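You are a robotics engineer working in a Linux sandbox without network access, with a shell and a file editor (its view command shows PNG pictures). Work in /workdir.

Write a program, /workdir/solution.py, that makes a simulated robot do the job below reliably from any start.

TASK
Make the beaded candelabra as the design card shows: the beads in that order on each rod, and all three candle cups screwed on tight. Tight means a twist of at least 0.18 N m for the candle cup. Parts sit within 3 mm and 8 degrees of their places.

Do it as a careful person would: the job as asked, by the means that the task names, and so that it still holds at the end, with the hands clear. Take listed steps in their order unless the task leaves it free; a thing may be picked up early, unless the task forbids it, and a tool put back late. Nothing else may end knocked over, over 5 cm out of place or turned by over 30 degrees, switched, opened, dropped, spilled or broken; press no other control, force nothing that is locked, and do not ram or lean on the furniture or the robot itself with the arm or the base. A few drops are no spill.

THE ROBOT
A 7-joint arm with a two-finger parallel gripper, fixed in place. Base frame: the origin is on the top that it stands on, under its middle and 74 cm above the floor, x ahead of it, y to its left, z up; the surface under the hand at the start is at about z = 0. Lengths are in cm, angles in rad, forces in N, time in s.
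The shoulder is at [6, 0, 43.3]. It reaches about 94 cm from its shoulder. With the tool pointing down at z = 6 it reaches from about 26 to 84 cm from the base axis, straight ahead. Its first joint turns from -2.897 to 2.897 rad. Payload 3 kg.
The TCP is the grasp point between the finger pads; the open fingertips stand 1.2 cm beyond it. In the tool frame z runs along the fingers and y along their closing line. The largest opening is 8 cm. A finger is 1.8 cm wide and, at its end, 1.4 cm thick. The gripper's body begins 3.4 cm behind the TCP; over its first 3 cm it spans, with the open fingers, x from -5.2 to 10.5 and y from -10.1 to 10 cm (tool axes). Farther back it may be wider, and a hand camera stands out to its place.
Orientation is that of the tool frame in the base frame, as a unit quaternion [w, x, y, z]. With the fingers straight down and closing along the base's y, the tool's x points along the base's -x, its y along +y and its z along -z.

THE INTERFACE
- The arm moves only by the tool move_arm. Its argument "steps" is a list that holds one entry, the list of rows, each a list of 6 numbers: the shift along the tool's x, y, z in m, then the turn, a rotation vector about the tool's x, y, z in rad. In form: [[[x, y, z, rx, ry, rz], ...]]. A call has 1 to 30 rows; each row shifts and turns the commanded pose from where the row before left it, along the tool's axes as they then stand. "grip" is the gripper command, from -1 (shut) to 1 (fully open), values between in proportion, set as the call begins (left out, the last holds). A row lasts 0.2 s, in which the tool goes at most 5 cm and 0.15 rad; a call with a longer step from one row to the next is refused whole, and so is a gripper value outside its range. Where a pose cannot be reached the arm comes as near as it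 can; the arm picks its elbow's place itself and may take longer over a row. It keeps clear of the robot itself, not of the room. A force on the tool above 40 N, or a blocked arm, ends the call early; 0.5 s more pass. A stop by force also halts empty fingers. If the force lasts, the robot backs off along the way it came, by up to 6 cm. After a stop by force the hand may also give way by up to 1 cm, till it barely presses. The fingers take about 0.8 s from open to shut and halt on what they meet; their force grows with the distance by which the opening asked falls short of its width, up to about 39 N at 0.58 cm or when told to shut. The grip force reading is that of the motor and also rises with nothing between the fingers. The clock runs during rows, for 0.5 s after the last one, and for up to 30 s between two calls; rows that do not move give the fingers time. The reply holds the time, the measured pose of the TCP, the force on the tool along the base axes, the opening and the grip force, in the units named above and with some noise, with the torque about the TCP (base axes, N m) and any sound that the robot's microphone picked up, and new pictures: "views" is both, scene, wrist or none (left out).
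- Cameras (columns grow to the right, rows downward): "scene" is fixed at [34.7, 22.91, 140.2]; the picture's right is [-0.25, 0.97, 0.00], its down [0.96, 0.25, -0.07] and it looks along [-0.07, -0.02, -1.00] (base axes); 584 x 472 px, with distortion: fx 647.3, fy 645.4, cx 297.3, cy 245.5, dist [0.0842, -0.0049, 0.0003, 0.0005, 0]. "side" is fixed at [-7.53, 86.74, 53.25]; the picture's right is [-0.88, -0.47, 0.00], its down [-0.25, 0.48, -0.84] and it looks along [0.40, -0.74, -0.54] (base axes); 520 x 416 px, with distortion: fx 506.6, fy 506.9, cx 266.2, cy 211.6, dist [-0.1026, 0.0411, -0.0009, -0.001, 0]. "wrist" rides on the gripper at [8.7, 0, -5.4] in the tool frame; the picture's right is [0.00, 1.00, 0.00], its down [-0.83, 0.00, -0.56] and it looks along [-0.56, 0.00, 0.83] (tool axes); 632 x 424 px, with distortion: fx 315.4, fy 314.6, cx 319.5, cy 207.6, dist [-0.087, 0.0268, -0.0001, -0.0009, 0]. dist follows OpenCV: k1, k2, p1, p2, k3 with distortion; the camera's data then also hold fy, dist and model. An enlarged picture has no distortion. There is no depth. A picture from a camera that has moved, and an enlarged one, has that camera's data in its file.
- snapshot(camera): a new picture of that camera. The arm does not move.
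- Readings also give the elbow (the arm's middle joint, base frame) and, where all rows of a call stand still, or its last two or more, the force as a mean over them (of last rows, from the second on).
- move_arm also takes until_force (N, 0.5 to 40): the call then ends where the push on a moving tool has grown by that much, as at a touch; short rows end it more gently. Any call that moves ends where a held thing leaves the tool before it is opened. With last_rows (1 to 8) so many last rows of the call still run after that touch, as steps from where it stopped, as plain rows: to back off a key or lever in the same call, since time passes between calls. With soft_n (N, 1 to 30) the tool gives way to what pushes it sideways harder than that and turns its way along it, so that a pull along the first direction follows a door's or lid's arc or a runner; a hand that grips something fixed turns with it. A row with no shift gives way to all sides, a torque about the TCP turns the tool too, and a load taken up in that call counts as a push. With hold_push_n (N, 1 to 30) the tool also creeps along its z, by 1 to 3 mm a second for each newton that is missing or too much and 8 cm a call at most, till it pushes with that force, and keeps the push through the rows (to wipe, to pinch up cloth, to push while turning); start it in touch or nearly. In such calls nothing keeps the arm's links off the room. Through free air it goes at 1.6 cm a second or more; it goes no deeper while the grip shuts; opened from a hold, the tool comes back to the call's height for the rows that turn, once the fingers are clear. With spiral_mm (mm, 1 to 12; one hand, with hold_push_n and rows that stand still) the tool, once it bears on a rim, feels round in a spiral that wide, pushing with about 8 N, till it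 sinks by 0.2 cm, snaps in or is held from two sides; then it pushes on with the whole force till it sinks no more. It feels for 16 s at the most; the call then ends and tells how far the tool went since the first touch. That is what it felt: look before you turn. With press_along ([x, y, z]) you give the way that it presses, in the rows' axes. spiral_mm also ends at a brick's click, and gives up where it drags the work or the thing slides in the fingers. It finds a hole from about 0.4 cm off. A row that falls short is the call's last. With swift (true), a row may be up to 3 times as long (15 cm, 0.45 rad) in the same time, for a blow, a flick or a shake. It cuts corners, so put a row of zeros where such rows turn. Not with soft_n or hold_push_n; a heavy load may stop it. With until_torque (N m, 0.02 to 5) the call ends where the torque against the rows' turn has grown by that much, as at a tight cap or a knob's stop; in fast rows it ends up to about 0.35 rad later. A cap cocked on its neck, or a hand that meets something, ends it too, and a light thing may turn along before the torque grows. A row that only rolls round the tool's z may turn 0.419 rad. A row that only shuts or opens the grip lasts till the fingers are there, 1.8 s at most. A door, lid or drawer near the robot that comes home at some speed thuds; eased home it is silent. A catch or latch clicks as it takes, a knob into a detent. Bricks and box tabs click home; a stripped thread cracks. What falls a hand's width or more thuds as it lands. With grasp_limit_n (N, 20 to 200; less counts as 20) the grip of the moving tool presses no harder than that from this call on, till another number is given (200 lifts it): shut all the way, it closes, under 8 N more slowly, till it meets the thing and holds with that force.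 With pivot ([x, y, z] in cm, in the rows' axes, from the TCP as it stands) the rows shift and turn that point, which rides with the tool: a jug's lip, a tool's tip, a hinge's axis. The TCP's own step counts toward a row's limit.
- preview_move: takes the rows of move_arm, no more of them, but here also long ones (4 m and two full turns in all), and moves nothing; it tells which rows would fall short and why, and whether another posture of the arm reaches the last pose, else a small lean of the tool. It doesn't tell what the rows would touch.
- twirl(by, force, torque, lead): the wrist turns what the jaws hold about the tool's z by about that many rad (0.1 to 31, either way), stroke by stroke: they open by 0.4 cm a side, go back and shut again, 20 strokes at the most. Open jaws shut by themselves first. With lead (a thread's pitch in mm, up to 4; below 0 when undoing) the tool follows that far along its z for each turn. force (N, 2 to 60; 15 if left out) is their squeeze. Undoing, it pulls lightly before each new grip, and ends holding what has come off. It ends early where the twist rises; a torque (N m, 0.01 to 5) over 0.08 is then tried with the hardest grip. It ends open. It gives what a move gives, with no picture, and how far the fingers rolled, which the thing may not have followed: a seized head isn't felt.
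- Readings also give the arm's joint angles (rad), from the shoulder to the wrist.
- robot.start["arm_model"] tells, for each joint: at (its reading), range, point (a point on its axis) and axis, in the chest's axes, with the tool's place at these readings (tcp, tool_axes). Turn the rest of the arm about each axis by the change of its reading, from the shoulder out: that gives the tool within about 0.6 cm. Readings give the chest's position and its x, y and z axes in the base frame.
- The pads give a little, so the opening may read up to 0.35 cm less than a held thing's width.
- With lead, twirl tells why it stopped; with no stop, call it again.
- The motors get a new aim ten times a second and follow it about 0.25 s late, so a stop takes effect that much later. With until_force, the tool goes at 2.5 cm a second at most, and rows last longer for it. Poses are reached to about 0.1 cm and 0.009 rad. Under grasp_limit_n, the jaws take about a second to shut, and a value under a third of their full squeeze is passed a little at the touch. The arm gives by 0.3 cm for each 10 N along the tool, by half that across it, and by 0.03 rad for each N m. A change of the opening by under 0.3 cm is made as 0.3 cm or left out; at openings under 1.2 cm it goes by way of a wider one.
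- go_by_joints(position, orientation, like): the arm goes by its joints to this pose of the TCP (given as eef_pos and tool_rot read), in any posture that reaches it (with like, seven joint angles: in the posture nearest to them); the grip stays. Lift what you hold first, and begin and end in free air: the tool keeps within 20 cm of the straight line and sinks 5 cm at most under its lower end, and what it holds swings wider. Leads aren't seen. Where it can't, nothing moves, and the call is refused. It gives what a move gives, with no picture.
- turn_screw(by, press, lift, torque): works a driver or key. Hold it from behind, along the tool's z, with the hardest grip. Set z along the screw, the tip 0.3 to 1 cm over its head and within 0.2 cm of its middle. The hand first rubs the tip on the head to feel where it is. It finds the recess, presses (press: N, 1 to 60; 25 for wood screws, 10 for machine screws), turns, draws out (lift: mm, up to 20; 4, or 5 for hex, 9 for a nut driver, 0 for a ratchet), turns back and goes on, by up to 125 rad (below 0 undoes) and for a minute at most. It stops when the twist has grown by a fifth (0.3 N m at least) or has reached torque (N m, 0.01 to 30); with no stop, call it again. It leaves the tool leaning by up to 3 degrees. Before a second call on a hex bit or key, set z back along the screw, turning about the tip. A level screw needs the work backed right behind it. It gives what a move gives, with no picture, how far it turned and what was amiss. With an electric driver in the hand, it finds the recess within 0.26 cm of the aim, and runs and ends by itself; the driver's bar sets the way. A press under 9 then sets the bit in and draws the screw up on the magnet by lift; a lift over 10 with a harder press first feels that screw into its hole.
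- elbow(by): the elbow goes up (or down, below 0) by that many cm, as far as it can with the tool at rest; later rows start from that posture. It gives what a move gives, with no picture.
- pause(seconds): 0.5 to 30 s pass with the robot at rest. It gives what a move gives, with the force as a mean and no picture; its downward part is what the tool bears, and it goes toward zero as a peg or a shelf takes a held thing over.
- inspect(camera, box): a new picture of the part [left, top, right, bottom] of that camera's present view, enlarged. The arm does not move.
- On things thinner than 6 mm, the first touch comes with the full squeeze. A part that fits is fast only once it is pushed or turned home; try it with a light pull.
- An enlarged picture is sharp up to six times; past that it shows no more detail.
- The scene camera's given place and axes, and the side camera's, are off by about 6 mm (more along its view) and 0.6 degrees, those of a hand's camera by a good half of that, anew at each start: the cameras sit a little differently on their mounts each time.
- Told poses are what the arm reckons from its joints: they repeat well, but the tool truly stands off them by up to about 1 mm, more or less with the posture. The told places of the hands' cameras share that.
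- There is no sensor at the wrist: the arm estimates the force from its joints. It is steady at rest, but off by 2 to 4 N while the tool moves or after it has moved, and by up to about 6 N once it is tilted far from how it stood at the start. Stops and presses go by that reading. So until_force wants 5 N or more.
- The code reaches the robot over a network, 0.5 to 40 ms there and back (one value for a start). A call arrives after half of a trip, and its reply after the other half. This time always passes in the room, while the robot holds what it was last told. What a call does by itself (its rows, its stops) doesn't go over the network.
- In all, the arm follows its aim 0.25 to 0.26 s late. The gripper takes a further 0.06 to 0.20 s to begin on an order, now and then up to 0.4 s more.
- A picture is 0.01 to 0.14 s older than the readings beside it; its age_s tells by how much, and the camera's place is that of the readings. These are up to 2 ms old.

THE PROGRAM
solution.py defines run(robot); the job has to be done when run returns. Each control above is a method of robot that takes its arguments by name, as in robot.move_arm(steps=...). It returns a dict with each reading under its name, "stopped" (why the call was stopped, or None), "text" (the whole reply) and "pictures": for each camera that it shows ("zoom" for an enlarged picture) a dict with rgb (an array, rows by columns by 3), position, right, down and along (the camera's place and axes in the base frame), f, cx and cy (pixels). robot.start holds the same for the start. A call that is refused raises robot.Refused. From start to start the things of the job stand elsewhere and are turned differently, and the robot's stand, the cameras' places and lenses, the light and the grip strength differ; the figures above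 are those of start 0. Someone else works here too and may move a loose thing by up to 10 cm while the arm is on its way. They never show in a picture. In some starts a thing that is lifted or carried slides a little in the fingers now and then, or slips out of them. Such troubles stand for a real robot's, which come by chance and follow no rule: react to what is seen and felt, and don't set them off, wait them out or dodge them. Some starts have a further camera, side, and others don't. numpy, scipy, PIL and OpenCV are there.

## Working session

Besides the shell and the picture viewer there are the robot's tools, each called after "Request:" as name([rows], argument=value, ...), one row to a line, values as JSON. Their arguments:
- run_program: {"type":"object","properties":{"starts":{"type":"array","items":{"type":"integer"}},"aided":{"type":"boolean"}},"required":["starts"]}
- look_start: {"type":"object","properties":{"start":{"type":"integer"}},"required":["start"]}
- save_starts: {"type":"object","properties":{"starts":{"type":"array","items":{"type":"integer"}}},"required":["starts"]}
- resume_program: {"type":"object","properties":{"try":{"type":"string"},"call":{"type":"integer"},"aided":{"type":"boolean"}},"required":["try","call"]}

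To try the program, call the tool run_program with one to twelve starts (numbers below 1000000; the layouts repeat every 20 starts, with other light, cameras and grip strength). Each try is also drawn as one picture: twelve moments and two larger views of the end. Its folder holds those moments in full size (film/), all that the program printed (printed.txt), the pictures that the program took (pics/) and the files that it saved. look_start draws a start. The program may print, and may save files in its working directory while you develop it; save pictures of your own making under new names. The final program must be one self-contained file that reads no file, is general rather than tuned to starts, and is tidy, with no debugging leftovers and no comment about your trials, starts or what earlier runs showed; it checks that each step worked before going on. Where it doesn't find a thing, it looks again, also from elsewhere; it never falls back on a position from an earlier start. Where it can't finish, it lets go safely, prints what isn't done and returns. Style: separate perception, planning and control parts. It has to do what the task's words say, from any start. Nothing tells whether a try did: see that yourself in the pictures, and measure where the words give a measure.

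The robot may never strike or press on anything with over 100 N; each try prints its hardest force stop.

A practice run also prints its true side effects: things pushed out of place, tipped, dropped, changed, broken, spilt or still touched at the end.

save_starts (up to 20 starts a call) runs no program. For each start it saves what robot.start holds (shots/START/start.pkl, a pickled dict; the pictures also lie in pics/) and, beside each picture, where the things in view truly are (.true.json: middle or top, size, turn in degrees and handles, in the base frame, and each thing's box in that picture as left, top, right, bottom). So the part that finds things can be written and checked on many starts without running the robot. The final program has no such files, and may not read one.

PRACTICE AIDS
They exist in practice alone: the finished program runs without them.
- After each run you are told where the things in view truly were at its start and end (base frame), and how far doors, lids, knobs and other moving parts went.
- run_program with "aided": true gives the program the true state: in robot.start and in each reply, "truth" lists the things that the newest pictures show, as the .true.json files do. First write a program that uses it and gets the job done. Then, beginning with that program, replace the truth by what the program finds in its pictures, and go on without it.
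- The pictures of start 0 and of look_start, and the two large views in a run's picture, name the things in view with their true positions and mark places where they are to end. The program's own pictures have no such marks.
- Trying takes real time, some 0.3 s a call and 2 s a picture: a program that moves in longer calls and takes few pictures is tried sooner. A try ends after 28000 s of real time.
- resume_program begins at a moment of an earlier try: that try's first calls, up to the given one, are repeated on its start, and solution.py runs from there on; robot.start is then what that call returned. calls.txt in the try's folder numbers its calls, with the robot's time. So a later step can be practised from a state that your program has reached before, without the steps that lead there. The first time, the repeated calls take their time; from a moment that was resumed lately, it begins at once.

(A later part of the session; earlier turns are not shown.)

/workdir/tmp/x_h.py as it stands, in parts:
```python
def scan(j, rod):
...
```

```bash
cd /workdir; ls runs/040_start41; diff -r src tmp/src_040 && echo same; for d in runs/040_start*; do echo == $d; grep -E '!!|Setback|REFUSED|SLID|STOPPED' $d/printed.txt | grep -v -E 'joint [0-9, ]+ at its end|found no way' | cut -c1-210; done 2>&1 | grep -v pkl
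```

```text
calls.txt
d001_survey.pkl
d002_fit.pkl
d003_fit.pkl
d004_fit.pkl
d005_rod.pkl
d006_rod.pkl
d007_fit.pkl
d008_fit.pkl
d009_fit.pkl
d010_fit.pkl
d011_fit.pkl
d012_rod.pkl
d013_rod.pkl
d014_fit.pkl
d015_fit.pkl
d016_fit.pkl
d017_fit.pkl
d018_survey.pkl
d019_fit.pkl
d020_fit.pkl
d021_fit.pkl
d022_fit.pkl
d023_fit.pkl
d024_fit.pkl
d025_fit.pkl
d026_fit.pkl
d027_fit.pkl
d028_rod.pkl
d029_rod.pkl
d030_fit.pkl
d031_fit.pkl
d032_fit.pkl
d033_fit.pkl
d034_fit.pkl
d035_rod.pkl
d036_rod.pkl
d037_fit.pkl
d038_fit.pkl
d039_fit.pkl
d040_fit.pkl
d041_fit.pkl
d042_rod.pkl
d043_rod.pkl
d044_fit.pkl
d045_fit.pkl
d046_survey.pkl
d047_fit.pkl
d048_fit.pkl
d049_fit.pkl
d050_fit.pkl
d051_fit.pkl
d052_rod.pkl
d053_rod.pkl
d054_fit.pkl
d055_fit.pkl
d056_fit.pkl
d057_fit.pkl
d058_fit.pkl
d059_rod.pkl
d060_rod.pkl
d061_fit.pkl
d062_fit.pkl
d063_fit.pkl
d064_fit.pkl
d065_fit.pkl
d066_rod.pkl
d067_rod.pkl
d068_fit.pkl
d069_fit.pkl
d070_fit.pkl
d071_fit.pkl
d072_fit.pkl
d073_rod.pkl
d074_rod.pkl
d075_fit.pkl
d076_fit.pkl
d077_fit.pkl
d078_fit.pkl
d079_fit.pkl
d080_fit.pkl
d081_fit.pkl
d082_fit.pkl
d083_fit.pkl
d084_fit.pkl
d085_fit.pkl
d086_rod.pkl
d087_rod.pkl
d088_fit.pkl
d089_fit.pkl
d090_fit.pkl
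d091_fit.pkl
d092_fit.pkl
d093_rod.pkl
d094_rod.pkl
d095_fit.pkl
d096_fit.pkl
d097_fit.pkl
d098_fit.pkl
d099_fit.pkl
d100_rod.pkl
d101_rod.pkl
d102_fit.pkl
d103_fit.pkl
d104_fit.pkl
d105_fit.pkl
d106_fit.pkl
d107_rod.pkl
d108_rod.pkl
d109_fit.pkl
d110_fit.pkl
d111_fit.pkl
d112_fit.pkl
d113_fit.pkl
d114_rod.pkl
d115_rod.pkl
d116_fit.pkl
d117_fit.pkl
d118_fit.pkl
d119_fit.pkl
d120_fit.pkl
d121_rod.pkl
d122_rod.pkl
d123_fit.pkl
d124_fit.pkl
d125_fit.pkl
d126_fit.pkl
d127_survey.pkl
d128_fit.pkl
d129_fit.pkl
d130_fit.pkl
d131_rod.pkl
d132_rod.pkl
d133_fit.pkl
d134_fit.pkl
d135_fit.pkl
d136_fit.pkl
d137_fit.pkl
d138_rod.pkl
d139_rod.pkl
d140_fit.pkl
d141_fit.pkl
d142_fit.pkl
d143_fit.pkl
d144_fit.pkl
d145_fit.pkl
d146_rod.pkl
d147_rod.pkl
d148_fit.pkl
d149_fit.pkl
d150_fit.pkl
d151_fit.pkl
d152_fit.pkl
d153_fit.pkl
d154_rod.pkl
d155_rod.pkl
d156_fit.pkl
d157_fit.pkl
d158_fit.pkl
film.png
printed.txt
solution.py
same
== runs/040_start41
[180 191s] Setback: the blue part is not where it was
[453 521s] !! move_arm [22.55, -8.77, 14.29] [-2.2, 1.6, -0.2] 2.15 ["out of reach, approached as far as the arm can: row 4 (row 4: the arm would meet the robot's body; short by 2.2 cm and 0.0 rad)"]
[456 523s] !! move_arm [22.56, -8.78, 14.29] [-2.2, 1.5, -0.1] 2.15 ["out of reach, approached as far as the arm can: row 1 (row 1: the arm would meet the robot's body; short by 2.4 cm and 0.0 rad)"]
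[485 557s] Setback: the gold bead is not to be seen on the second outer rod
[596 686s] SLID True worth 10.6 [47.94 30.87  0.45] -> [45.68 31.9   0.45]
[794 923s] !! move_arm [40.07, -16.74, 3.64] [-0.1, 1.2, 1.3] 0.0 ['stopped in row 3: the held thing left the tool; the commanded pose is now the measured one']
[832 978s] SLID True worth inf [ 40.2  -16.78   1.25] -> [ 41.14 -19.06   1.25]
[851 1011s] SLID True worth inf [ 40.7  -18.01   1.25] -> [ 39.71 -15.75   1.25]
[892 1057s] !! move_arm [36.48, 14.6, 13.86] [0.3, 2.8, 1.0] 3.45 ['heard: thud']
[1123 1314s] !! move_arm [31.69, 46.01, 16.2] [-0.7, 1.0, 2.3] 0.0 ['stopped in row 4: the held thing left the tool; the commanded pose is now the measured one']
[1123 1315s] Setback: the gold part has left the fingers
== runs/040_start45
[478 536s] !! move_arm [34.65, 14.21, 15.66] [-1.7, 0.2, 1.0] 3.48 ['heard: thud']
[518 579s] !! move_arm [34.7, 14.11, 14.12] [-1.5, -1.2, 1.0] 4.18 ['heard: thud']
[804 902s] !! move_arm [32.38, 6.74, 15.93] [-0.9, 0.5, 0.1] 3.74 ["out of reach, approached as far as the arm can: row 1 (row 1: the arm would meet the robot's body; short by 1.8 cm and 0.0 rad)"]
[806 903s] !! move_arm [32.41, 6.82, 15.92] [-0.4, 0.5, 1.8] 3.74 ["out of reach, approached as far as the arm can: row 1 (row 1: the arm would meet the robot's body; short by 1.4 cm and 0.0 rad)"]
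[808 905s] !! move_arm [32.42, 6.81, 15.93] [-0.3, 0.6, 1.8] 3.74 ["out of reach, approached as far as the arm can: row 1 (row 1: the arm would meet the robot's body; short by 3.0 cm and 0.0 rad)"]
[810 906s] !! move_arm [32.42, 6.81, 15.93] [-0.2, 0.5, 1.7] 3.74 ["out of reach, approached as far as the arm can: row 1 (row 1: the arm would meet the robot's body; short by 3.0 cm and 0.0 rad)"]
[812 908s] !! move_arm [32.42, 6.81, 15.93] [-0.3, 0.5, 1.7] 3.74 ["out of reach, approached as far as the arm can: row 1 (row 1: the arm would meet the robot's body; short by 3.0 cm and 0.0 rad)"]
[814 909s] !! move_arm [32.42, 6.81, 15.93] [-0.3, 0.5, 1.8] 3.74 ["out of reach, approached as far as the arm can: row 1 (row 1: the arm would meet the robot's body; short by 3.0 cm and 0.0 rad)"]
[816 911s] !! move_arm [32.42, 6.81, 15.93] [-0.3, 0.5, 1.8] 3.74 ["out of reach, approached as far as the arm can: row 1 (row 1: the arm would meet the robot's body; short by 3.0 cm and 0.0 rad)"]
[818 912s] !! move_arm [32.42, 6.81, 15.93] [-0.2, 0.5, 1.8] 3.74 ["out of reach, approached as far as the arm can: row 1 (row 1: the arm would meet the robot's body; short by 3.0 cm and 0.0 rad)"]
[820 914s] !! move_arm [32.42, 6.81, 15.93] [-0.2, 0.5, 1.8] 3.74 ["out of reach, approached as far as the arm can: row 1 (row 1: the arm would meet the robot's body; short by 3.0 cm and 0.0 rad)"]
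[822 915s] !! move_arm [32.42, 6.81, 15.93] [-0.2, 0.5, 1.8] 3.74 ["out of reach, approached as far as the arm can: row 1 (row 1: the arm would meet the robot's body; short by 3.0 cm and 0.0 rad)"]
[825 917s] !! move_arm [32.42, 6.81, 15.93] [-0.2, 0.5, 1.8] 3.74 ["out of reach, approached as far as the arm can: row 1 (row 1: the arm would meet the robot's body; short by 3.0 cm and 0.0 rad)"]
[827 918s] !! move_arm [32.42, 6.81, 15.93] [-0.2, 0.5, 1.8] 3.74 ["out of reach, approached as far as the arm can: row 1 (row 1: the arm would meet the robot's body; short by 3.0 cm and 0.0 rad)"]
[829 920s] !! move_arm [32.42, 6.81, 15.93] [-0.3, 0.5, 1.8] 3.74 ["out of reach, approached as far as the arm can: row 1 (row 1: the arm would meet the robot's body; short by 3.0 cm and 0.0 rad)"]
[831 921s] !! move_arm [32.42, 6.81, 15.93] [-0.2, 0.5, 1.9] 3.74 ["out of reach, approached as far as the arm can: row 1 (row 1: the arm would meet the robot's body; short by 3.0 cm and 0.0 rad)"]
[833 922s] !! move_arm [32.42, 6.81, 15.93] [-0.3, 0.5, 1.8] 3.74 ["out of reach, approached as far as the arm can: row 1 (row 1: the arm would meet the robot's body; short by 3.0 cm and 0.0 rad)"]
[835 924s] !! move_arm [32.42, 6.81, 15.93] [-0.3, 0.5, 1.8] 3.74 ["out of reach, approached as far as the arm can: row 1 (row 1: the arm would meet the robot's body; short by 3.0 cm and 0.0 rad)"]
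[837 926s] !! move_arm [32.42, 6.81, 15.93] [-0.3, 0.5, 1.8] 3.74 ["out of reach, approached as far as the arm can: row 1 (row 1: the arm would meet the robot's body; short by 3.0 cm and 0.0 rad)"]
[839 927s] !! move_arm [32.42, 6.81, 15.93] [-0.2, 0.5, 1.8] 3.74 ["out of reach, approached as far as the arm can: row 1 (row 1: the arm would meet the robot's body; short by 3.0 cm and 0.0 rad)"]
[841 928s] !! move_arm [32.42, 6.81, 15.93] [-0.2, 0.5, 1.8] 3.74 ["out of reach, approached as far as the arm can: row 1 (row 1: the arm would meet the robot's body; short by 3.0 cm and 0.0 rad)"]
[843 930s] !! move_arm [32.42, 6.81, 15.93] [-0.2, 0.5, 1.8] 3.74 ["out of reach, approached as far as the arm can: row 1 (row 1: the arm would meet the robot's body; short by 3.0 cm and 0.0 rad)"]
[845 932s] !! move_arm [32.42, 6.81, 15.93] [-0.3, 0.5, 1.7] 3.74 ["out of reach, approached as far as the arm can: row 1 (row 1: the arm would meet the robot's body; short by 3.0 cm and 0.0 rad)"]
[847 933s] !! move_arm [32.42, 6.81, 15.93] [-0.3, 0.5, 1.8] 3.74 ["out of reach, approached as far as the arm can: row 1 (row 1: the arm would meet the robot's body; short by 3.0 cm and 0.0 rad)"]
[849 934s] !! move_arm [32.42, 6.81, 15.93] [-0.2, 0.5, 1.8] 3.74 ["out of reach, approached as far as the arm can: row 1 (row 1: the arm would meet the robot's body; short by 3.0 cm and 0.0 rad)"]
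[851 936s] !! move_arm [32.42, 6.81, 15.93] [-0.2, 0.5, 1.8] 3.74 ["out of reach, approached as far as the arm can: row 1 (row 1: the arm would meet the robot's body; short by 3.0 cm and 0.0 rad)"]
[853 937s] !! move_arm [32.42, 6.81, 15.93] [-0.2, 0.5, 1.8] 3.74 ["out of reach, approached as far as the arm can: row 1 (row 1: the arm would meet the robot's body; short by 3.0 cm and 0.0 rad)"]
[855 939s] !! move_arm [32.42, 6.81, 15.93] [-0.3, 0.5, 1.8] 3.74 ["out of reach, approached as far as the arm can: row 1 (row 1: the arm would meet the robot's body; short by 3.0 cm and 0.0 rad)"]
[857 940s] !! move_arm [32.42, 6.81, 15.93] [-0.2, 0.6, 1.8] 3.74 ["out of reach, approached as far as the arm can: row 1 (row 1: the arm would meet the robot's body; short by 3.0 cm and 0.0 rad)"]
[859 942s] !! move_arm [32.42, 6.81, 15.93] [-0.2, 0.5, 1.8] 3.74 ["out of reach, approached as far as the arm can: row 1 (row 1: the arm would meet the robot's body; short by 3.0 cm and 0.0 rad)"]
[861 943s] !! move_arm [32.42, 6.81, 15.93] [-0.3, 0.6, 1.9] 3.74 ["out of reach, approached as far as the arm can: row 1 (row 1: the arm would meet the robot's body; short by 3.0 cm and 0.0 rad)"]
[863 945s] !! move_arm [32.42, 6.81, 15.93] [-0.2, 0.6, 1.8] 3.74 ["out of reach, approached as far as the arm can: row 1 (row 1: the arm would meet the robot's body; short by 3.0 cm and 0.0 rad)"]
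[865 946s] !! move_arm [32.42, 6.81, 15.93] [-0.3, 0.5, 1.8] 3.74 ["out of reach, approached as far as the arm can: row 1 (row 1: the arm would meet the robot's body; short by 3.0 cm and 0.0 rad)"]
[867 948s] !! move_arm [32.42, 6.81, 15.93] [-0.2, 0.5, 1.9] 3.74 ["out of reach, approached as far as the arm can: row 1 (row 1: the arm would meet the robot's body; short by 3.0 cm and 0.0 rad)"]
[869 949s] !! move_arm [32.42, 6.81, 15.93] [-0.2, 0.5, 1.8] 3.74 ["out of reach, approached as far as the arm can: row 1 (row 1: the arm would meet the robot's body; short by 3.0 cm and 0.0 rad)"]
[871 950s] !! move_arm [32.42, 6.81, 15.93] [-0.3, 0.6, 1.8] 3.74 ["out of reach, approached as far as the arm can: row 1 (row 1: the arm would meet the robot's body; short by 3.0 cm and 0.0 rad)"]
[873 952s] !! move_arm [32.42, 6.81, 15.93] [-0.2, 0.5, 1.8] 3.74 ["out of reach, approached as far as the arm can: row 1 (row 1: the arm would meet the robot's body; short by 3.0 cm and 0.0 rad)"]
[875 954s] !! move_arm [32.42, 6.81, 15.93] [-0.2, 0.4, 1.8] 3.74 ["out of reach, approached as far as the arm can: row 1 (row 1: the arm would meet the robot's body; short by 3.0 cm and 0.0 rad)"]
[877 955s] !! move_arm [32.42, 6.81, 15.93] [-0.3, 0.5, 1.8] 3.74 ["out of reach, approached as far as the arm can: row 1 (row 1: the arm would meet the robot's body; short by 3.0 cm and 0.0 rad)"]
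[879 957s] !! move_arm [32.42, 6.81, 15.93] [-0.2, 0.5, 1.9] 3.74 ["out of reach, approached as far as the arm can: row 1 (row 1: the arm would meet the robot's body; short by 3.0 cm and 0.0 rad)"]
[881 958s] !! move_arm [32.42, 6.81, 15.93] [-0.2, 0.5, 1.9] 3.74 ["out of reach, approached as far as the arm can: row 1 (row 1: the arm would meet the robot's body; short by 3.0 cm and 0.0 rad)"]
[883 960s] !! move_arm [32.42, 6.81, 15.93] [-0.3, 0.5, 1.9] 3.74 ["out of reach, approached as far as the arm can: row 1 (row 1: the arm would meet the robot's body; short by 3.0 cm and 0.0 rad)"]
[886 962s] !! move_arm [32.42, 6.81, 15.93] [-0.3, 0.5, 1.9] 3.74 ["out of reach, approached as far as the arm can: row 1 (row 1: the arm would meet the robot's body; short by 3.0 cm and 0.0 rad)"]
[888 964s] !! move_arm [32.42, 6.81, 15.93] [-0.3, 0.5, 1.9] 3.74 ["out of reach, approached as far as the arm can: row 1 (row 1: the arm would meet the robot's body; short by 3.0 cm and 0.0 rad)"]
[890 965s] !! move_arm [32.42, 6.81, 15.93] [-0.3, 0.5, 1.9] 3.74 ["out of reach, approached as far as the arm can: row 1 (row 1: the arm would meet the robot's body; short by 3.0 cm and 0.0 rad)"]
[892 967s] !! move_arm [32.42, 6.81, 15.93] [-0.3, 0.5, 1.9] 3.74 ["out of reach, approached as far as the arm can: row 1 (row 1: the arm would meet the robot's body; short by 3.0 cm and 0.0 rad)"]
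[894 968s] !! move_arm [32.42, 6.81, 15.93] [-0.3, 0.5, 1.9] 3.74 ["out of reach, approached as far as the arm can: row 1 (row 1: the arm would meet the robot's body; short by 3.0 cm and 0.0 rad)"]
[897 970s] !! move_arm [32.42, 6.81, 15.93] [-0.3, 0.5, 1.9] 3.74 ["out of reach, approached as far as the arm can: row 1 (row 1: the arm would meet the robot's body; short by 3.0 cm and 0.0 rad)"]
[899 972s] !! move_arm [32.42, 6.81, 15.93] [-0.3, 0.6, 1.9] 3.74 ["out of reach, approached as far as the arm can: row 1 (row 1: the arm would meet the robot's body; short by 3.0 cm and 0.0 rad)"]
[901 973s] !! move_arm [32.42, 6.81, 15.93] [-0.3, 0.6, 1.9] 3.74 ["out of reach, approached as far as the arm can: row 1 (row 1: the arm would meet the robot's body; short by 3.0 cm and 0.0 rad)"]
[903 974s] !! move_arm [32.42, 6.81, 15.93] [-0.3, 0.6, 1.9] 3.74 ["out of reach, approached as far as the arm can: row 1 (row 1: the arm would meet the robot's body; short by 3.0 cm and 0.0 rad)"]
[905 976s] !! move_arm [32.42, 6.81, 15.93] [-0.3, 0.6, 1.9] 3.74 ["out of reach, approached as far as the arm can: row 1 (row 1: the arm would meet the robot's body; short by 3.0 cm and 0.0 rad)"]
[907 978s] !! move_arm [32.42, 6.81, 15.93] [-0.3, 0.5, 1.9] 3.74 ["out of reach, approached as far as the arm can: row 1 (row 1: the arm would meet the robot's body; short by 3.0 cm and 0.0 rad)"]
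[909 980s] !! move_arm [32.42, 6.81, 15.93] [-0.3, 0.6, 1.9] 3.74 ["out of reach, approached as far as the arm can: row 1 (row 1: the arm would meet the robot's body; short by 3.0 cm and 0.0 rad)"]
[911 981s] !! move_arm [32.42, 6.81, 15.93] [-0.3, 0.5, 1.9] 3.74 ["out of reach, approached as far as the arm can: row 1 (row 1: the arm would meet the robot's body; short by 3.0 cm and 0.0 rad)"]
[913 983s] !! move_arm [32.42, 6.81, 15.93] [-0.2, 0.6, 1.8] 3.74 ["out of reach, approached as far as the arm can: row 1 (row 1: the arm would meet the robot's body; short by 3.0 cm and 0.0 rad)"]
[915 984s] !! move_arm [32.42, 6.81, 15.93] [-0.2, 0.5, 1.9] 3.74 ["out of reach, approached as far as the arm can: row 1 (row 1: the arm would meet the robot's body; short by 3.0 cm and 0.0 rad)"]
[917 986s] !! move_arm [32.42, 6.81, 15.93] [-0.2, 0.5, 1.9] 3.74 ["out of reach, approached as far as the arm can: row 1 (row 1: the arm would meet the robot's body; short by 3.0 cm and 0.0 rad)"]
[919 988s] !! move_arm [32.42, 6.81, 15.93] [-0.3, 0.5, 1.9] 3.74 ["out of reach, approached as far as the arm can: row 1 (row 1: the arm would meet the robot's body; short by 3.0 cm and 0.0 rad)"]
[921 989s] !! move_arm [32.42, 6.81, 15.93] [-0.3, 0.6, 1.9] 3.74 ["out of reach, approached as far as the arm can: row 1 (row 1: the arm would meet the robot's body; short by 3.0 cm and 0.0 rad)"]
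< truncated lines 238-274 >
...0.0 rad)"]
[998 1051s] !! move_arm [32.42, 6.81, 15.93] [-0.3, 0.6, 1.9] 3.74 ["out of reach, approached as far as the arm can: row 1 (row 1: the arm would meet the robot's body; short by 3.0 cm and 0.0 rad)"]
[1000 1052s] !! move_arm [32.42, 6.81, 15.93] [-0.4, 0.6, 1.8] 3.74 ["out of reach, approached as far as the arm can: row 1 (row 1: the arm would meet the robot's body; short by 3.0 cm and 0.0 rad)"]
[1002 1054s] !! move_arm [32.42, 6.81, 15.93] [-0.3, 0.6, 1.9] 3.74 ["out of reach, approached as far as the arm can: row 1 (row 1: the arm would meet the robot's body; short by 3.0 cm and 0.0 rad)"]
[1004 1055s] !! move_arm [32.42, 6.81, 15.93] [-0.3, 0.7, 1.9] 3.74 ["out of reach, approached as far as the arm can: row 1 (row 1: the arm would meet the robot's body; short by 3.0 cm and 0.0 rad)"]
[1006 1056s] !! move_arm [32.42, 6.81, 15.93] [-0.4, 0.6, 1.8] 3.74 ["out of reach, approached as far as the arm can: row 1 (row 1: the arm would meet the robot's body; short by 3.0 cm and 0.0 rad)"]
[1008 1059s] !! move_arm [32.42, 6.81, 15.93] [-0.4, 0.5, 1.9] 3.74 ["out of reach, approached as far as the arm can: row 1 (row 1: the arm would meet the robot's body; short by 3.0 cm and 0.0 rad)"]
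[1010 1060s] !! move_arm [32.42, 6.81, 15.93] [-0.4, 0.6, 1.9] 3.74 ["out of reach, approached as far as the arm can: row 1 (row 1: the arm would meet the robot's body; short by 3.0 cm and 0.0 rad)"]
[1012 1062s] !! move_arm [32.42, 6.81, 15.93] [-0.3, 0.6, 1.8] 3.74 ["out of reach, approached as far as the arm can: row 1 (row 1: the arm would meet the robot's body; short by 3.0 cm and 0.0 rad)"]
[1014 1063s] !! move_arm [32.42, 6.81, 15.93] [-0.4, 0.5, 1.8] 3.74 ["out of reach, approached as far as the arm can: row 1 (row 1: the arm would meet the robot's body; short by 3.0 cm and 0.0 rad)"]
[1016 1065s] !! move_arm [32.42, 6.81, 15.93] [-0.4, 0.6, 1.9] 3.74 ["out of reach, approached as far as the arm can: row 1 (row 1: the arm would meet the robot's body; short by 3.0 cm and 0.0 rad)"]
[1018 1067s] !! move_arm [32.42, 6.81, 15.93] [-0.3, 0.6, 1.9] 3.74 ["out of reach, approached as far as the arm can: row 1 (row 1: the arm would meet the robot's body; short by 3.0 cm and 0.0 rad)"]
[1020 1068s] !! move_arm [32.42, 6.81, 15.93] [-0.3, 0.6, 1.8] 3.74 ["out of reach, approached as far as the arm can: row 1 (row 1: the arm would meet the robot's body; short by 3.0 cm and 0.0 rad)"]
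[1022 1070s] !! move_arm [32.42, 6.81, 15.93] [-0.3, 0.6, 1.8] 3.74 ["out of reach, approached as far as the arm can: row 1 (row 1: the arm would meet the robot's body; short by 3.0 cm and 0.0 rad)"]
[1024 1071s] !! move_arm [32.42, 6.81, 15.93] [-0.3, 0.6, 1.8] 3.74 ["out of reach, approached as far as the arm can: row 1 (row 1: the arm would meet the robot's body; short by 3.0 cm and 0.0 rad)"]
[1026 1073s] !! move_arm [32.42, 6.81, 15.93] [-0.3, 0.6, 1.8] 3.74 ["out of reach, approached as far as the arm can: row 1 (row 1: the arm would meet the robot's body; short by 3.0 cm and 0.0 rad)"]
[1027 1074s] !! preview_move None None None ["would fall short: row 1, 2, 3, 4, 5 (row 1: the arm would meet the robot's body; short by 0.4 cm and 0.087 rad; another posture of the arm reaches the last pose)"]
[1029 1075s] !! move_arm [32.42, 6.81, 15.93] [-0.3, 0.6, 1.8] 3.74 ["out of reach, approached as far as the arm can: row 1 (row 1: the arm would meet the robot's body; short by 3.0 cm and 0.0 rad)"]
[1031 1077s] !! move_arm [32.42, 6.81, 15.93] [-0.2, 0.6, 1.8] 3.74 ["out of reach, approached as far as the arm can: row 1 (row 1: the arm would meet the robot's body; short by 3.0 cm and 0.0 rad)"]
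[1033 1078s] !! move_arm [32.42, 6.81, 15.93] [-0.3, 0.5, 1.8] 3.74 ["out of reach, approached as far as the arm can: row 1 (row 1: the arm would meet the robot's body; short by 3.0 cm and 0.0 rad)"]
[1035 1080s] !! move_arm [32.42, 6.81, 15.93] [-0.4, 0.6, 1.8] 3.74 ["out of reach, approached as far as the arm can: row 1 (row 1: the arm would meet the robot's body; short by 3.0 cm and 0.0 rad)"]
[1037 1081s] !! move_arm [32.42, 6.81, 15.93] [-0.4, 0.6, 1.8] 3.74 ["out of reach, approached as far as the arm can: row 1 (row 1: the arm would meet the robot's body; short by 3.0 cm and 0.0 rad)"]
[1039 1084s] !! move_arm [32.42, 6.81, 15.93] [-0.3, 0.5, 1.8] 3.74 ["out of reach, approached as far as the arm can: row 1 (row 1: the arm would meet the robot's body; short by 3.0 cm and 0.0 rad)"]
[1041 1085s] !! move_arm [32.42, 6.81, 15.93] [-0.3, 0.5, 1.8] 3.74 ["out of reach, approached as far as the arm can: row 1 (row 1: the arm would meet the robot's body; short by 3.0 cm and 0.0 rad)"]
[1043 1086s] !! move_arm [32.42, 6.81, 15.93] [-0.3, 0.6, 1.8] 3.74 ["out of reach, approached as far as the arm can: row 1 (row 1: the arm would meet the robot's body; short by 3.0 cm and 0.0 rad)"]
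[1045 1088s] !! move_arm [32.42, 6.81, 15.93] [-0.3, 0.5, 1.9] 3.74 ["out of reach, approached as far as the arm can: row 1 (row 1: the arm would meet the robot's body; short by 3.0 cm and 0.0 rad)"]
[1047 1089s] !! move_arm [32.42, 6.81, 15.93] [-0.3, 0.5, 1.9] 3.74 ["out of reach, approached as far as the arm can: row 1 (row 1: the arm would meet the robot's body; short by 3.0 cm and 0.0 rad)"]
[1050 1092s] !! move_arm [32.42, 6.81, 15.93] [-0.3, 0.5, 1.9] 3.74 ["out of reach, approached as far as the arm can: row 1 (row 1: the arm would meet the robot's body; short by 3.0 cm and 0.0 rad)"]
[1052 1094s] !! move_arm [32.42, 6.81, 15.93] [-0.3, 0.5, 1.9] 3.74 ["out of reach, approached as far as the arm can: row 1 (row 1: the arm would meet the robot's body; short by 3.0 cm and 0.0 rad)"]
[1054 1095s] !! move_arm [32.42, 6.81, 15.93] [-0.3, 0.6, 1.8] 3.74 ["out of reach, approached as far as the arm can: row 1 (row 1: the arm would meet the robot's body; short by 3.0 cm and 0.0 rad)"]
[1056 1097s] !! move_arm [32.42, 6.81, 15.93] [-0.3, 0.6, 1.9] 3.74 ["out of reach, approached as far as the arm can: row 1 (row 1: the arm would meet the robot's body; short by 3.0 cm and 0.0 rad)"]
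[1058 1098s] !! move_arm [32.42, 6.81, 15.93] [-0.3, 0.6, 1.9] 3.74 ["out of reach, approached as far as the arm can: row 1 (row 1: the arm would meet the robot's body; short by 3.0 cm and 0.0 rad)"]
[1060 1100s] !! move_arm [32.42, 6.81, 15.93] [-0.3, 0.5, 1.9] 3.74 ["out of reach, approached as far as the arm can: row 1 (row 1: the arm would meet the robot's body; short by 3.0 cm and 0.0 rad)"]
[1062 1102s] !! move_arm [32.42, 6.81, 15.93] [-0.2, 0.6, 1.8] 3.74 ["out of reach, approached as far as the arm can: row 1 (row 1: the arm would meet the robot's body; short by 3.0 cm and 0.0 rad)"]
[1064 1103s] !! move_arm [32.42, 6.81, 15.93] [-0.3, 0.6, 2.0] 3.74 ["out of reach, approached as far as the arm can: row 1 (row 1: the arm would meet the robot's body; short by 3.0 cm and 0.0 rad)"]
[1066 1105s] !! move_arm [32.42, 6.81, 15.93] [-0.4, 0.6, 1.9] 3.74 ["out of reach, approached as far as the arm can: row 1 (row 1: the arm would meet the robot's body; short by 3.0 cm and 0.0 rad)"]
[1068 1106s] !! move_arm [32.42, 6.81, 15.93] [-0.3, 0.6, 1.9] 3.74 ["out of reach, approached as far as the arm can: row 1 (row 1: the arm would meet the robot's body; short by 3.0 cm and 0.0 rad)"]
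[1070 1109s] !! move_arm [32.42, 6.81, 15.93] [-0.3, 0.6, 1.8] 3.74 ["out of reach, approached as far as the arm can: row 1 (row 1: the arm would meet the robot's body; short by 3.0 cm and 0.0 rad)"]
[1072 1110s] !! move_arm [32.42, 6.81, 15.93] [-0.3, 0.5, 1.9] 3.74 ["out of reach, approached as far as the arm can: row 1 (row 1: the arm would meet the robot's body; short by 3.0 cm and 0.0 rad)"]
[1074 1112s] !! move_arm [32.42, 6.81, 15.93] [-0.3, 0.5, 1.9] 3.74 ["out of reach, approached as far as the arm can: row 1 (row 1: the arm would meet the robot's body; short by 3.0 cm and 0.0 rad)"]
[1076 1113s] !! move_arm [32.42, 6.81, 15.93] [-0.3, 0.6, 1.9] 3.74 ["out of reach, approached as far as the arm can: row 1 (row 1: the arm would meet the robot's body; short by 3.0 cm and 0.0 rad)"]
[1078 1114s] !! move_arm [32.42, 6.81, 15.93] [-0.3, 0.6, 1.8] 3.74 ["out of reach, approached as far as the arm can: row 1 (row 1: the arm would meet the robot's body; short by 3.0 cm and 0.0 rad)"]
[1234 1300s] !! move_arm [31.24, 6.26, 16.45] [0.6, -1.1, 0.7] 5.59 ["stopped in row 1: the arm was blocked (arm near the robot's body); the commanded pose is now the measured one"]
[1249 1319s] !! preview_move None None None ["would fall short: row 1, 13, 14, 15, 16, 17, 18 (row 1: the arm would meet the robot's body; short by 3.9 cm and 0.0 rad; another posture of the arm reaches the las
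== runs/040_start47
[472 554s] !! move_arm [33.62, 16.37, 13.77] [1.0, 2.0, -0.4] 3.48 ['heard: thud']
[514 602s] !! move_arm [33.82, 16.4, 14.2] [1.5, -0.3, 0.3] 4.12 ['heard: thud']
[665 779s] Setback: the green part is not where it was
[807 950s] SLID True worth 7.8 [ 21.72 -17.71   0.45] -> [ 19.53 -18.72   0.45]
== runs/040_start49
[462 513s] !! move_arm [33.23, 14.52, 13.8] [-0.6, 0.7, 1.1] 3.44 ['heard: thud']
[485 540s] !! move_arm [30.06, 45.25, 19.16] [-0.1, 0.6, 0.5] 1.49 ['heard: thud', 'stopped in row 5: the held thing left the tool; the commanded pose is now the measured one']
[487 543s] Setback: the green part has left the fingers
[823 956s] Setback: the green part is not where it was
[960 1101s] SLID False worth 10.8 [ 26.05 -25.94   0.45] -> [ 26.05 -25.94   0.45]
== runs/040_start50
[466 533s] !! move_arm [37.53, 3.87, 13.82] [-2.2, -0.8, 0.6] 3.46 ['heard: thud']
[690 784s] SLID False worth 8.8 [ 29.22 -34.78   1.24] -> [ 29.22 -34.78   1.24]
[718 849s] SLID True worth 11.0 [ 29.24 -34.83   1.25] -> [ 29.28 -32.32   1.25]
== runs/040_start52
[106 108s] !! preview_move None None None ["would fall short: row 2 (row 2: the arm would meet the robot's body; short by 8.6 cm and 0.0 rad; another posture of the arm reaches the last pose)"]
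[487 567s] !! move_arm [27.4, 20.26, 13.86] [0.3, 0.8, 2.3] 3.47 ['heard: thud']
[534 625s] !! move_arm [27.47, 20.05, 14.17] [0.3, 0.9, 2.5] 4.17 ['heard: thud']
== runs/040_start54
[263 299s] SLID True worth inf [ 36.09 -10.12   1.25] -> [ 37.09 -12.41   1.25]
[280 330s] SLID True worth inf [ 37.22 -12.87   1.25] -> [ 37.22 -10.49   1.25]
[299 353s] !! move_arm [37.11, -10.04, 3.61] [-0.5, 1.5, -1.6] 0.65 ['stopped in row 3: the held thing left the tool; the commanded pose is now the measured one']
[300 355s] Setback: the gold part has left the fingers
[633 751s] SLID True worth 15.7 [ 22.44 -22.68   0.9 ] -> [ 20.18 -21.66   0.45]
[674 800s] !! move_arm [29.8, 17.1, 15.32] [-0.7, 1.6, -1.6] 3.43 ['heard: thud']
[720 853s] !! move_arm [29.88, 17.09, 14.15] [-1.0, 2.7, 0.1] 4.18 ['heard: thud']
[1198 1403s] !! move_arm [42.83, 34.59, 7.27] [-1.0, 1.6, -1.7] 1.26 ['stopped in row 2: the held thing left the tool; the commanded pose is now the measured one']
[1198 1404s] Setback: the hand was stopped on its way: stopped in row 2: the held thing left the tool; the commanded pose is now the measured one
[1199 1406s] Setback: the cup part has left the fingers
== runs/040_start58
[471 522s] !! move_arm [40.59, 1.34, 13.87] [-0.6, -0.2, 1.8] 3.45 ['heard: thud']
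[486 539s] Setback: the green part is not where it was
[605 658s] !! move_arm [40.65, 1.15, 14.58] [-0.4, 0.4, 1.4] 4.14 ['heard: thud']
== runs/040_start60
[569 682s] !! move_arm [28.92, 13.2, 13.84] [-0.1, -0.2, 0.6] 3.43 ['heard: thud']
[612 731s] !! move_arm [29.29, 13.23, 14.26] [0.8, -0.7, 1.9] 4.17 ['heard: thud']
[809 976s] SLID True worth 16.3 [ 22.15 -21.89   0.97] -> [ 19.83 -20.83   0.45]
[1007 1215s] !! move_arm [26.2, 5.07, 12.97] [0.2, -3.1, 1.3] 2.42 ["stopped in row 7: the arm was blocked (arm near the robot's body); the commanded pose is now the measured one"]
[1008 1218s] stroke 23.3 STOPPED 0.75 20 0 False [26.31  5.05 12.95] [ 0.9  0.4 -0.9  2.9 -1.9 -0.2  0.8] F ([0.2, -3.1, 1.3], 0.04, 20.9, ' the arm was block')
[1012 1220s] !! move_arm [26.27, 4.99, 12.98] [-0.5, -1.4, 4.8] 2.48 ["stopped in row 7: the arm was blocked (arm near the robot's body); the commanded pose is now the measured one"]
[1013 1223s] stroke 24.0 STOPPED 0.75 20 0 False [26.31  5.05 12.95] [ 0.9  0.4 -0.9  2.9 -1.9 -0.2  0.8] F ([-0.5, -1.4, 4.8], 0.09, 21.1, ' the arm was block')
[1111 1334s] !! move_arm [26.24, 5.0, 17.34] [-0.7, 0.3, 0.0] 5.28 ["out of reach, approached as far as the arm can: row 2 (row 2: the arm would meet the robot's body; short by 1.8 cm and 0.0 rad)"]
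[1113 1337s] !! move_arm [26.25, 5.0, 17.34] [-0.7, 0.2, 0.1] 3.46 ["out of reach, approached as far as the arm can: row 1 (row 1: the arm would meet the robot's body; short by 1.8 cm and 0.0 rad)"]
== runs/040_start63
[136 136s] Setback: the teal part is not where it was
[574 637s] !! move_arm [38.05, 2.12, 13.85] [1.2, -0.5, 2.4] 3.46 ['heard: thud']
[614 683s] !! move_arm [38.02, 2.16, 14.43] [2.4, -0.2, 3.1] 4.2 ['heard: thud']
[800 899s] SLID False worth 19.0 [ 22.04 -36.05   0.89] -> [ 22.04 -36.05   0.89]
[817 927s] !! go_by_joints [24.05, -34.05, 18.61] [0.1, -2.4, 0.7] 0.0 ['heard: thud', 'stopped: the held thing left the tool; the commanded pose is now the measured one']
[817 929s] Setback: the arm was stopped on its way: the held thing left the tool; the commanded pose is now the measured one
[1524 1745s] stroke 11.8 STOPPED 0.75 20 0 False [37.78  2.43 17.65] [ 1.4  0.1 -1.2  3.   0.3  0.2 -1.1] F ([-1.3, 0.7, 1.9], 0.04, 18.5, ' the force on the ')
[1605 1848s] stroke 27.4 STOPPED 0.75 200 0 False [37.79  2.38 17.65] [ 1.4  0.1 -1.2  3.   0.3  0.2 -1.1] F ([-1.3, -0.5, 2.6], 0.34, 24.3, ' the force on the ')
== runs/040_start66
[524 602s] !! move_arm [37.59, 11.56, 13.98] [-0.8, 1.0, 1.1] 3.46 ['heard: thud']
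[567 649s] !! move_arm [37.63, 11.45, 14.14] [0.2, 0.7, 0.1] 4.14 ['heard: thud']
[744 841s] Setback: the gold part is not where it was
[845 953s] SLID True worth 8.0 [ 37.18 -28.09   0.45] -> [ 39.59 -28.08   0.45]
== runs/040_start73
[472 544s] !! move_arm [33.62, 13.4, 13.97] [-0.6, -2.1, 0.9] 3.46 ['heard: thud']
[549 678s] SLID True worth 13.6 [24.12 -3.    0.9 ] -> [24.98 -0.83  0.55]
[698 856s] !! move_arm [45.25, 49.63, 5.68] [-0.6, -0.8, -0.4] 1.76 ['stopped in row 2: the held thing left the tool; the commanded pose is now the measured one']
[698 857s] Setback: the hand was stopped on its way: stopped in row 2: the held thing left the tool; the commanded pose is now the measured one
[699 859s] Setback: the green part has left the fingers
[873 1072s] Setback: the green part has turned in the fingers
[991 1202s] !! move_arm [25.34, 36.73, 6.44] [0.9, -0.7, -1.8] 1.66 ['stopped in row 2: the held thing left the tool; the commanded pose is now the measured one']
[991 1204s] Setback: the hand was stopped on its way: stopped in row 2: the held thing left the tool; the commanded pose is now the measured one
[992 1205s] Setback: the green part has left the fingers
[1115 1332s] Setback: the green part has turned in the fingers
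```

```bash
cd /workdir; cat > dev/scan.sh <<'EOF'
#!/bin/bash
# scan.sh NNN: troubles and final twists of a batch
cd /workdir
for d in runs/$1_start*; do
  echo "== $d"
  grep -E '!!|Setback|REFUSED|STOPPED|Traceback|Not done' $d/printed.txt | grep -v -E "joint [0-9, ]+ at its end|found no way|\['heard: thud'\]" | cut -c1-170 | awk '{k=$3 $4 substr($5,1,4) substr($6,1,3) substr($7,1,3)} k!=p{if(n>1)print "   x" n; print; n=0} {p=k; n++} END{if(n>1)print "   x" n}' | head -${2:-14}
done
EOF
cat > dev/tw.sh <<'EOF'
cd /workdir
for d in runs/$1_start*; do echo "== $d"; grep -E 'WRING|IDLE|stroke' $d/printed.txt | awk '/WRING/{w=$0; sub(/.*WRING/,"",w)} /IDLE/{i=$4} /stroke/&&/True/{print $4, "h" $6, w, "after", i}' | cut -c1-150; done
EOF
bash dev/tw.sh 040
```

```text
== runs/040_start41
30.5 h-0.7  0.38 idle 0.03 N 21 [0.53 0.37 0.14 0.31 0.43 0.34 0.33 0.15 0.37 0.54 0.32 0.28] after 0.02
28.1 h-0.7  0.38 idle -0.00 N 20 [0.28 0.31 0.43 0.5 ] after 0.07
28.3 h-0.7  0.40 idle -0.00 N 21 [0.19 0.28 0.29 0.33 0.49 0.48] after 0.02
== runs/040_start45
28.1 h-0.7  0.44 idle -0.01 N 22 [0.26 0.45 0.47 0.58] after 0.00
28.4 h-0.7  0.43 idle 0.07 N 22 [0.36 0.26 0.25 0.37 0.34 0.48 0.54] after -0.01
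28.1 h-0.7  0.38 idle 0.05 N 22 [0.36 0.41 0.38 0.35] after 0.05
== runs/040_start47
31.0 h-0.7  0.40 idle -0.11 N 25 [0.43 0.27 0.22 0.42 0.47 0.49] after -0.15
30.2 h0.75  0.39 idle -0.09 N 32 [0.1  0.05 0.03 0.44 0.44 0.37 0.29] after -0.02
30.9 h-0.7  0.45 idle -0.17 N 25 [0.25 0.36 0.48 0.4  0.57] after -0.08
== runs/040_start49
27.4 h0.75  0.42 idle 0.06 N 36 [0.07 0.15 0.25 0.35 0.38 0.46 0.5 ] after -0.01
29.7 h0.75  0.37 idle 0.07 N 37 [0.19 0.11 0.26 0.44 0.36 0.37 0.31 0.23 0.13 0.01 0.29 0.37 0.36] after 0.09
28.6 h0.75  0.41 idle 0.08 N 36 [0.28 0.25 0.24 0.2  0.12 0.12 0.37 0.42 0.48 0.36] after 0.14
== runs/040_start50
28.3 h-0.7  0.39 idle 0.08 N 27 [0.48 0.51 0.57] after 0.10
28.4 h-0.7  0.41 idle 0.16 N 27 [0.29 0.34 0.17 0.35 0.32 0.43 0.55] after 0.11
28.1 h-0.7  0.52 idle 0.08 N 27 [0.48 0.38 0.57 0.63] after 0.16
== runs/040_start52
27.5 h0.75  0.38 idle 0.09 N 43 [0.15 0.19 0.08 0.25 0.38 0.43 0.25 0.46] after 0.09
27.5 h0.75  0.37 idle 0.06 N 43 [ 0.26  0.2   0.09 -0.14  0.26  0.26  0.44  0.53] after 0.07
27.2 h0.75  0.44 idle 0.08 N 43 [0.33 0.35 0.44 0.63] after 0.17
== runs/040_start54
28.2 h-0.7  0.42 idle 0.13 N 29 [0.2  0.46 0.35 0.46 0.4 ] after -0.04
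28.1 h-0.7  0.44 idle 0.18 N 30 [0.55 0.36 0.44 0.41] after 0.09
28.6 h-0.7  0.47 idle 0.13 N 30 [0.43 0.51 0.47 0.45] after 0.09
== runs/040_start58
27.4 h0.75  0.45 idle 0.00 N 36 [0.22 0.15 0.46 0.48 0.38 0.47] after 0.00
30.6 h0.75  0.34 idle -0.02 N 36 [-0.01  0.24  0.3   0.37  0.37  0.33  0.19  0.04 -0.1   0.3   0.33  0.22  0.24] after -0.03
27.9 h0.75  0.36 idle 0.08 N 36 [0.01 0.23 0.09 0.17 0.13 0.21 0.34 0.23 0.37 0.33 0.39 0.35 0.16] after 0.12
== runs/040_start60
27.8 h-0.7  0.38 idle 0.09 N 21 [0.16 0.27 0.33 0.37 0.37 0.17 0.47 0.38 0.27 0.41] after 0.09
28.1 h-0.7  0.49 idle 0.04 N 21 [0.29 0.58 0.54 0.58] after 0.03
28.1 h-0.7  0.46 idle 0.02 N 21 [0.4  0.46 0.54 0.45] after 0.07
== runs/040_start63
28.4 h-0.7  0.42 idle 0.08 N 24 [0.1  0.09 0.03 0.35 0.48 0.44 0.41] after 0.07
28.3 h-0.7  0.39 idle 0.15 N 24 [0.27 0.31 0.33 0.06 0.47 0.48 0.52] after 0.07
28.7 h-0.7  0.40 idle 0.10 N 23 [0.48 0.28 0.43 0.28 0.39 0.51] after 0.11
== runs/040_start66
27.7 h0.75  0.38 idle -0.09 N 31 [0.13 0.16 0.2  0.16 0.25 0.11 0.02 0.14 0.36 0.48 0.54] after -0.04
28.1 h-0.7  0.43 idle -0.10 N 30 [0.5  0.38 0.4  0.44] after 0.01
28.1 h-0.7  0.45 idle -0.05 N 30 [0.34 0.44 0.5  0.52] after -0.01
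== runs/040_start73
27.5 h0.75  0.37 idle 0.14 N 33 [0.07 0.06 0.13 0.31 0.35 0.44 0.36 0.33] after 0.19
30.8 h-0.7  0.41 idle 0.16 N 26 [0.43 0.6  0.62] after 0.10
28.2 h0.75  0.42 idle 0.06 N 33 [0.27 0.25 0.28 0.29 0.29 0.16 0.05 0.35 0.28 0.42 0.43 0.56] after 0.06
```

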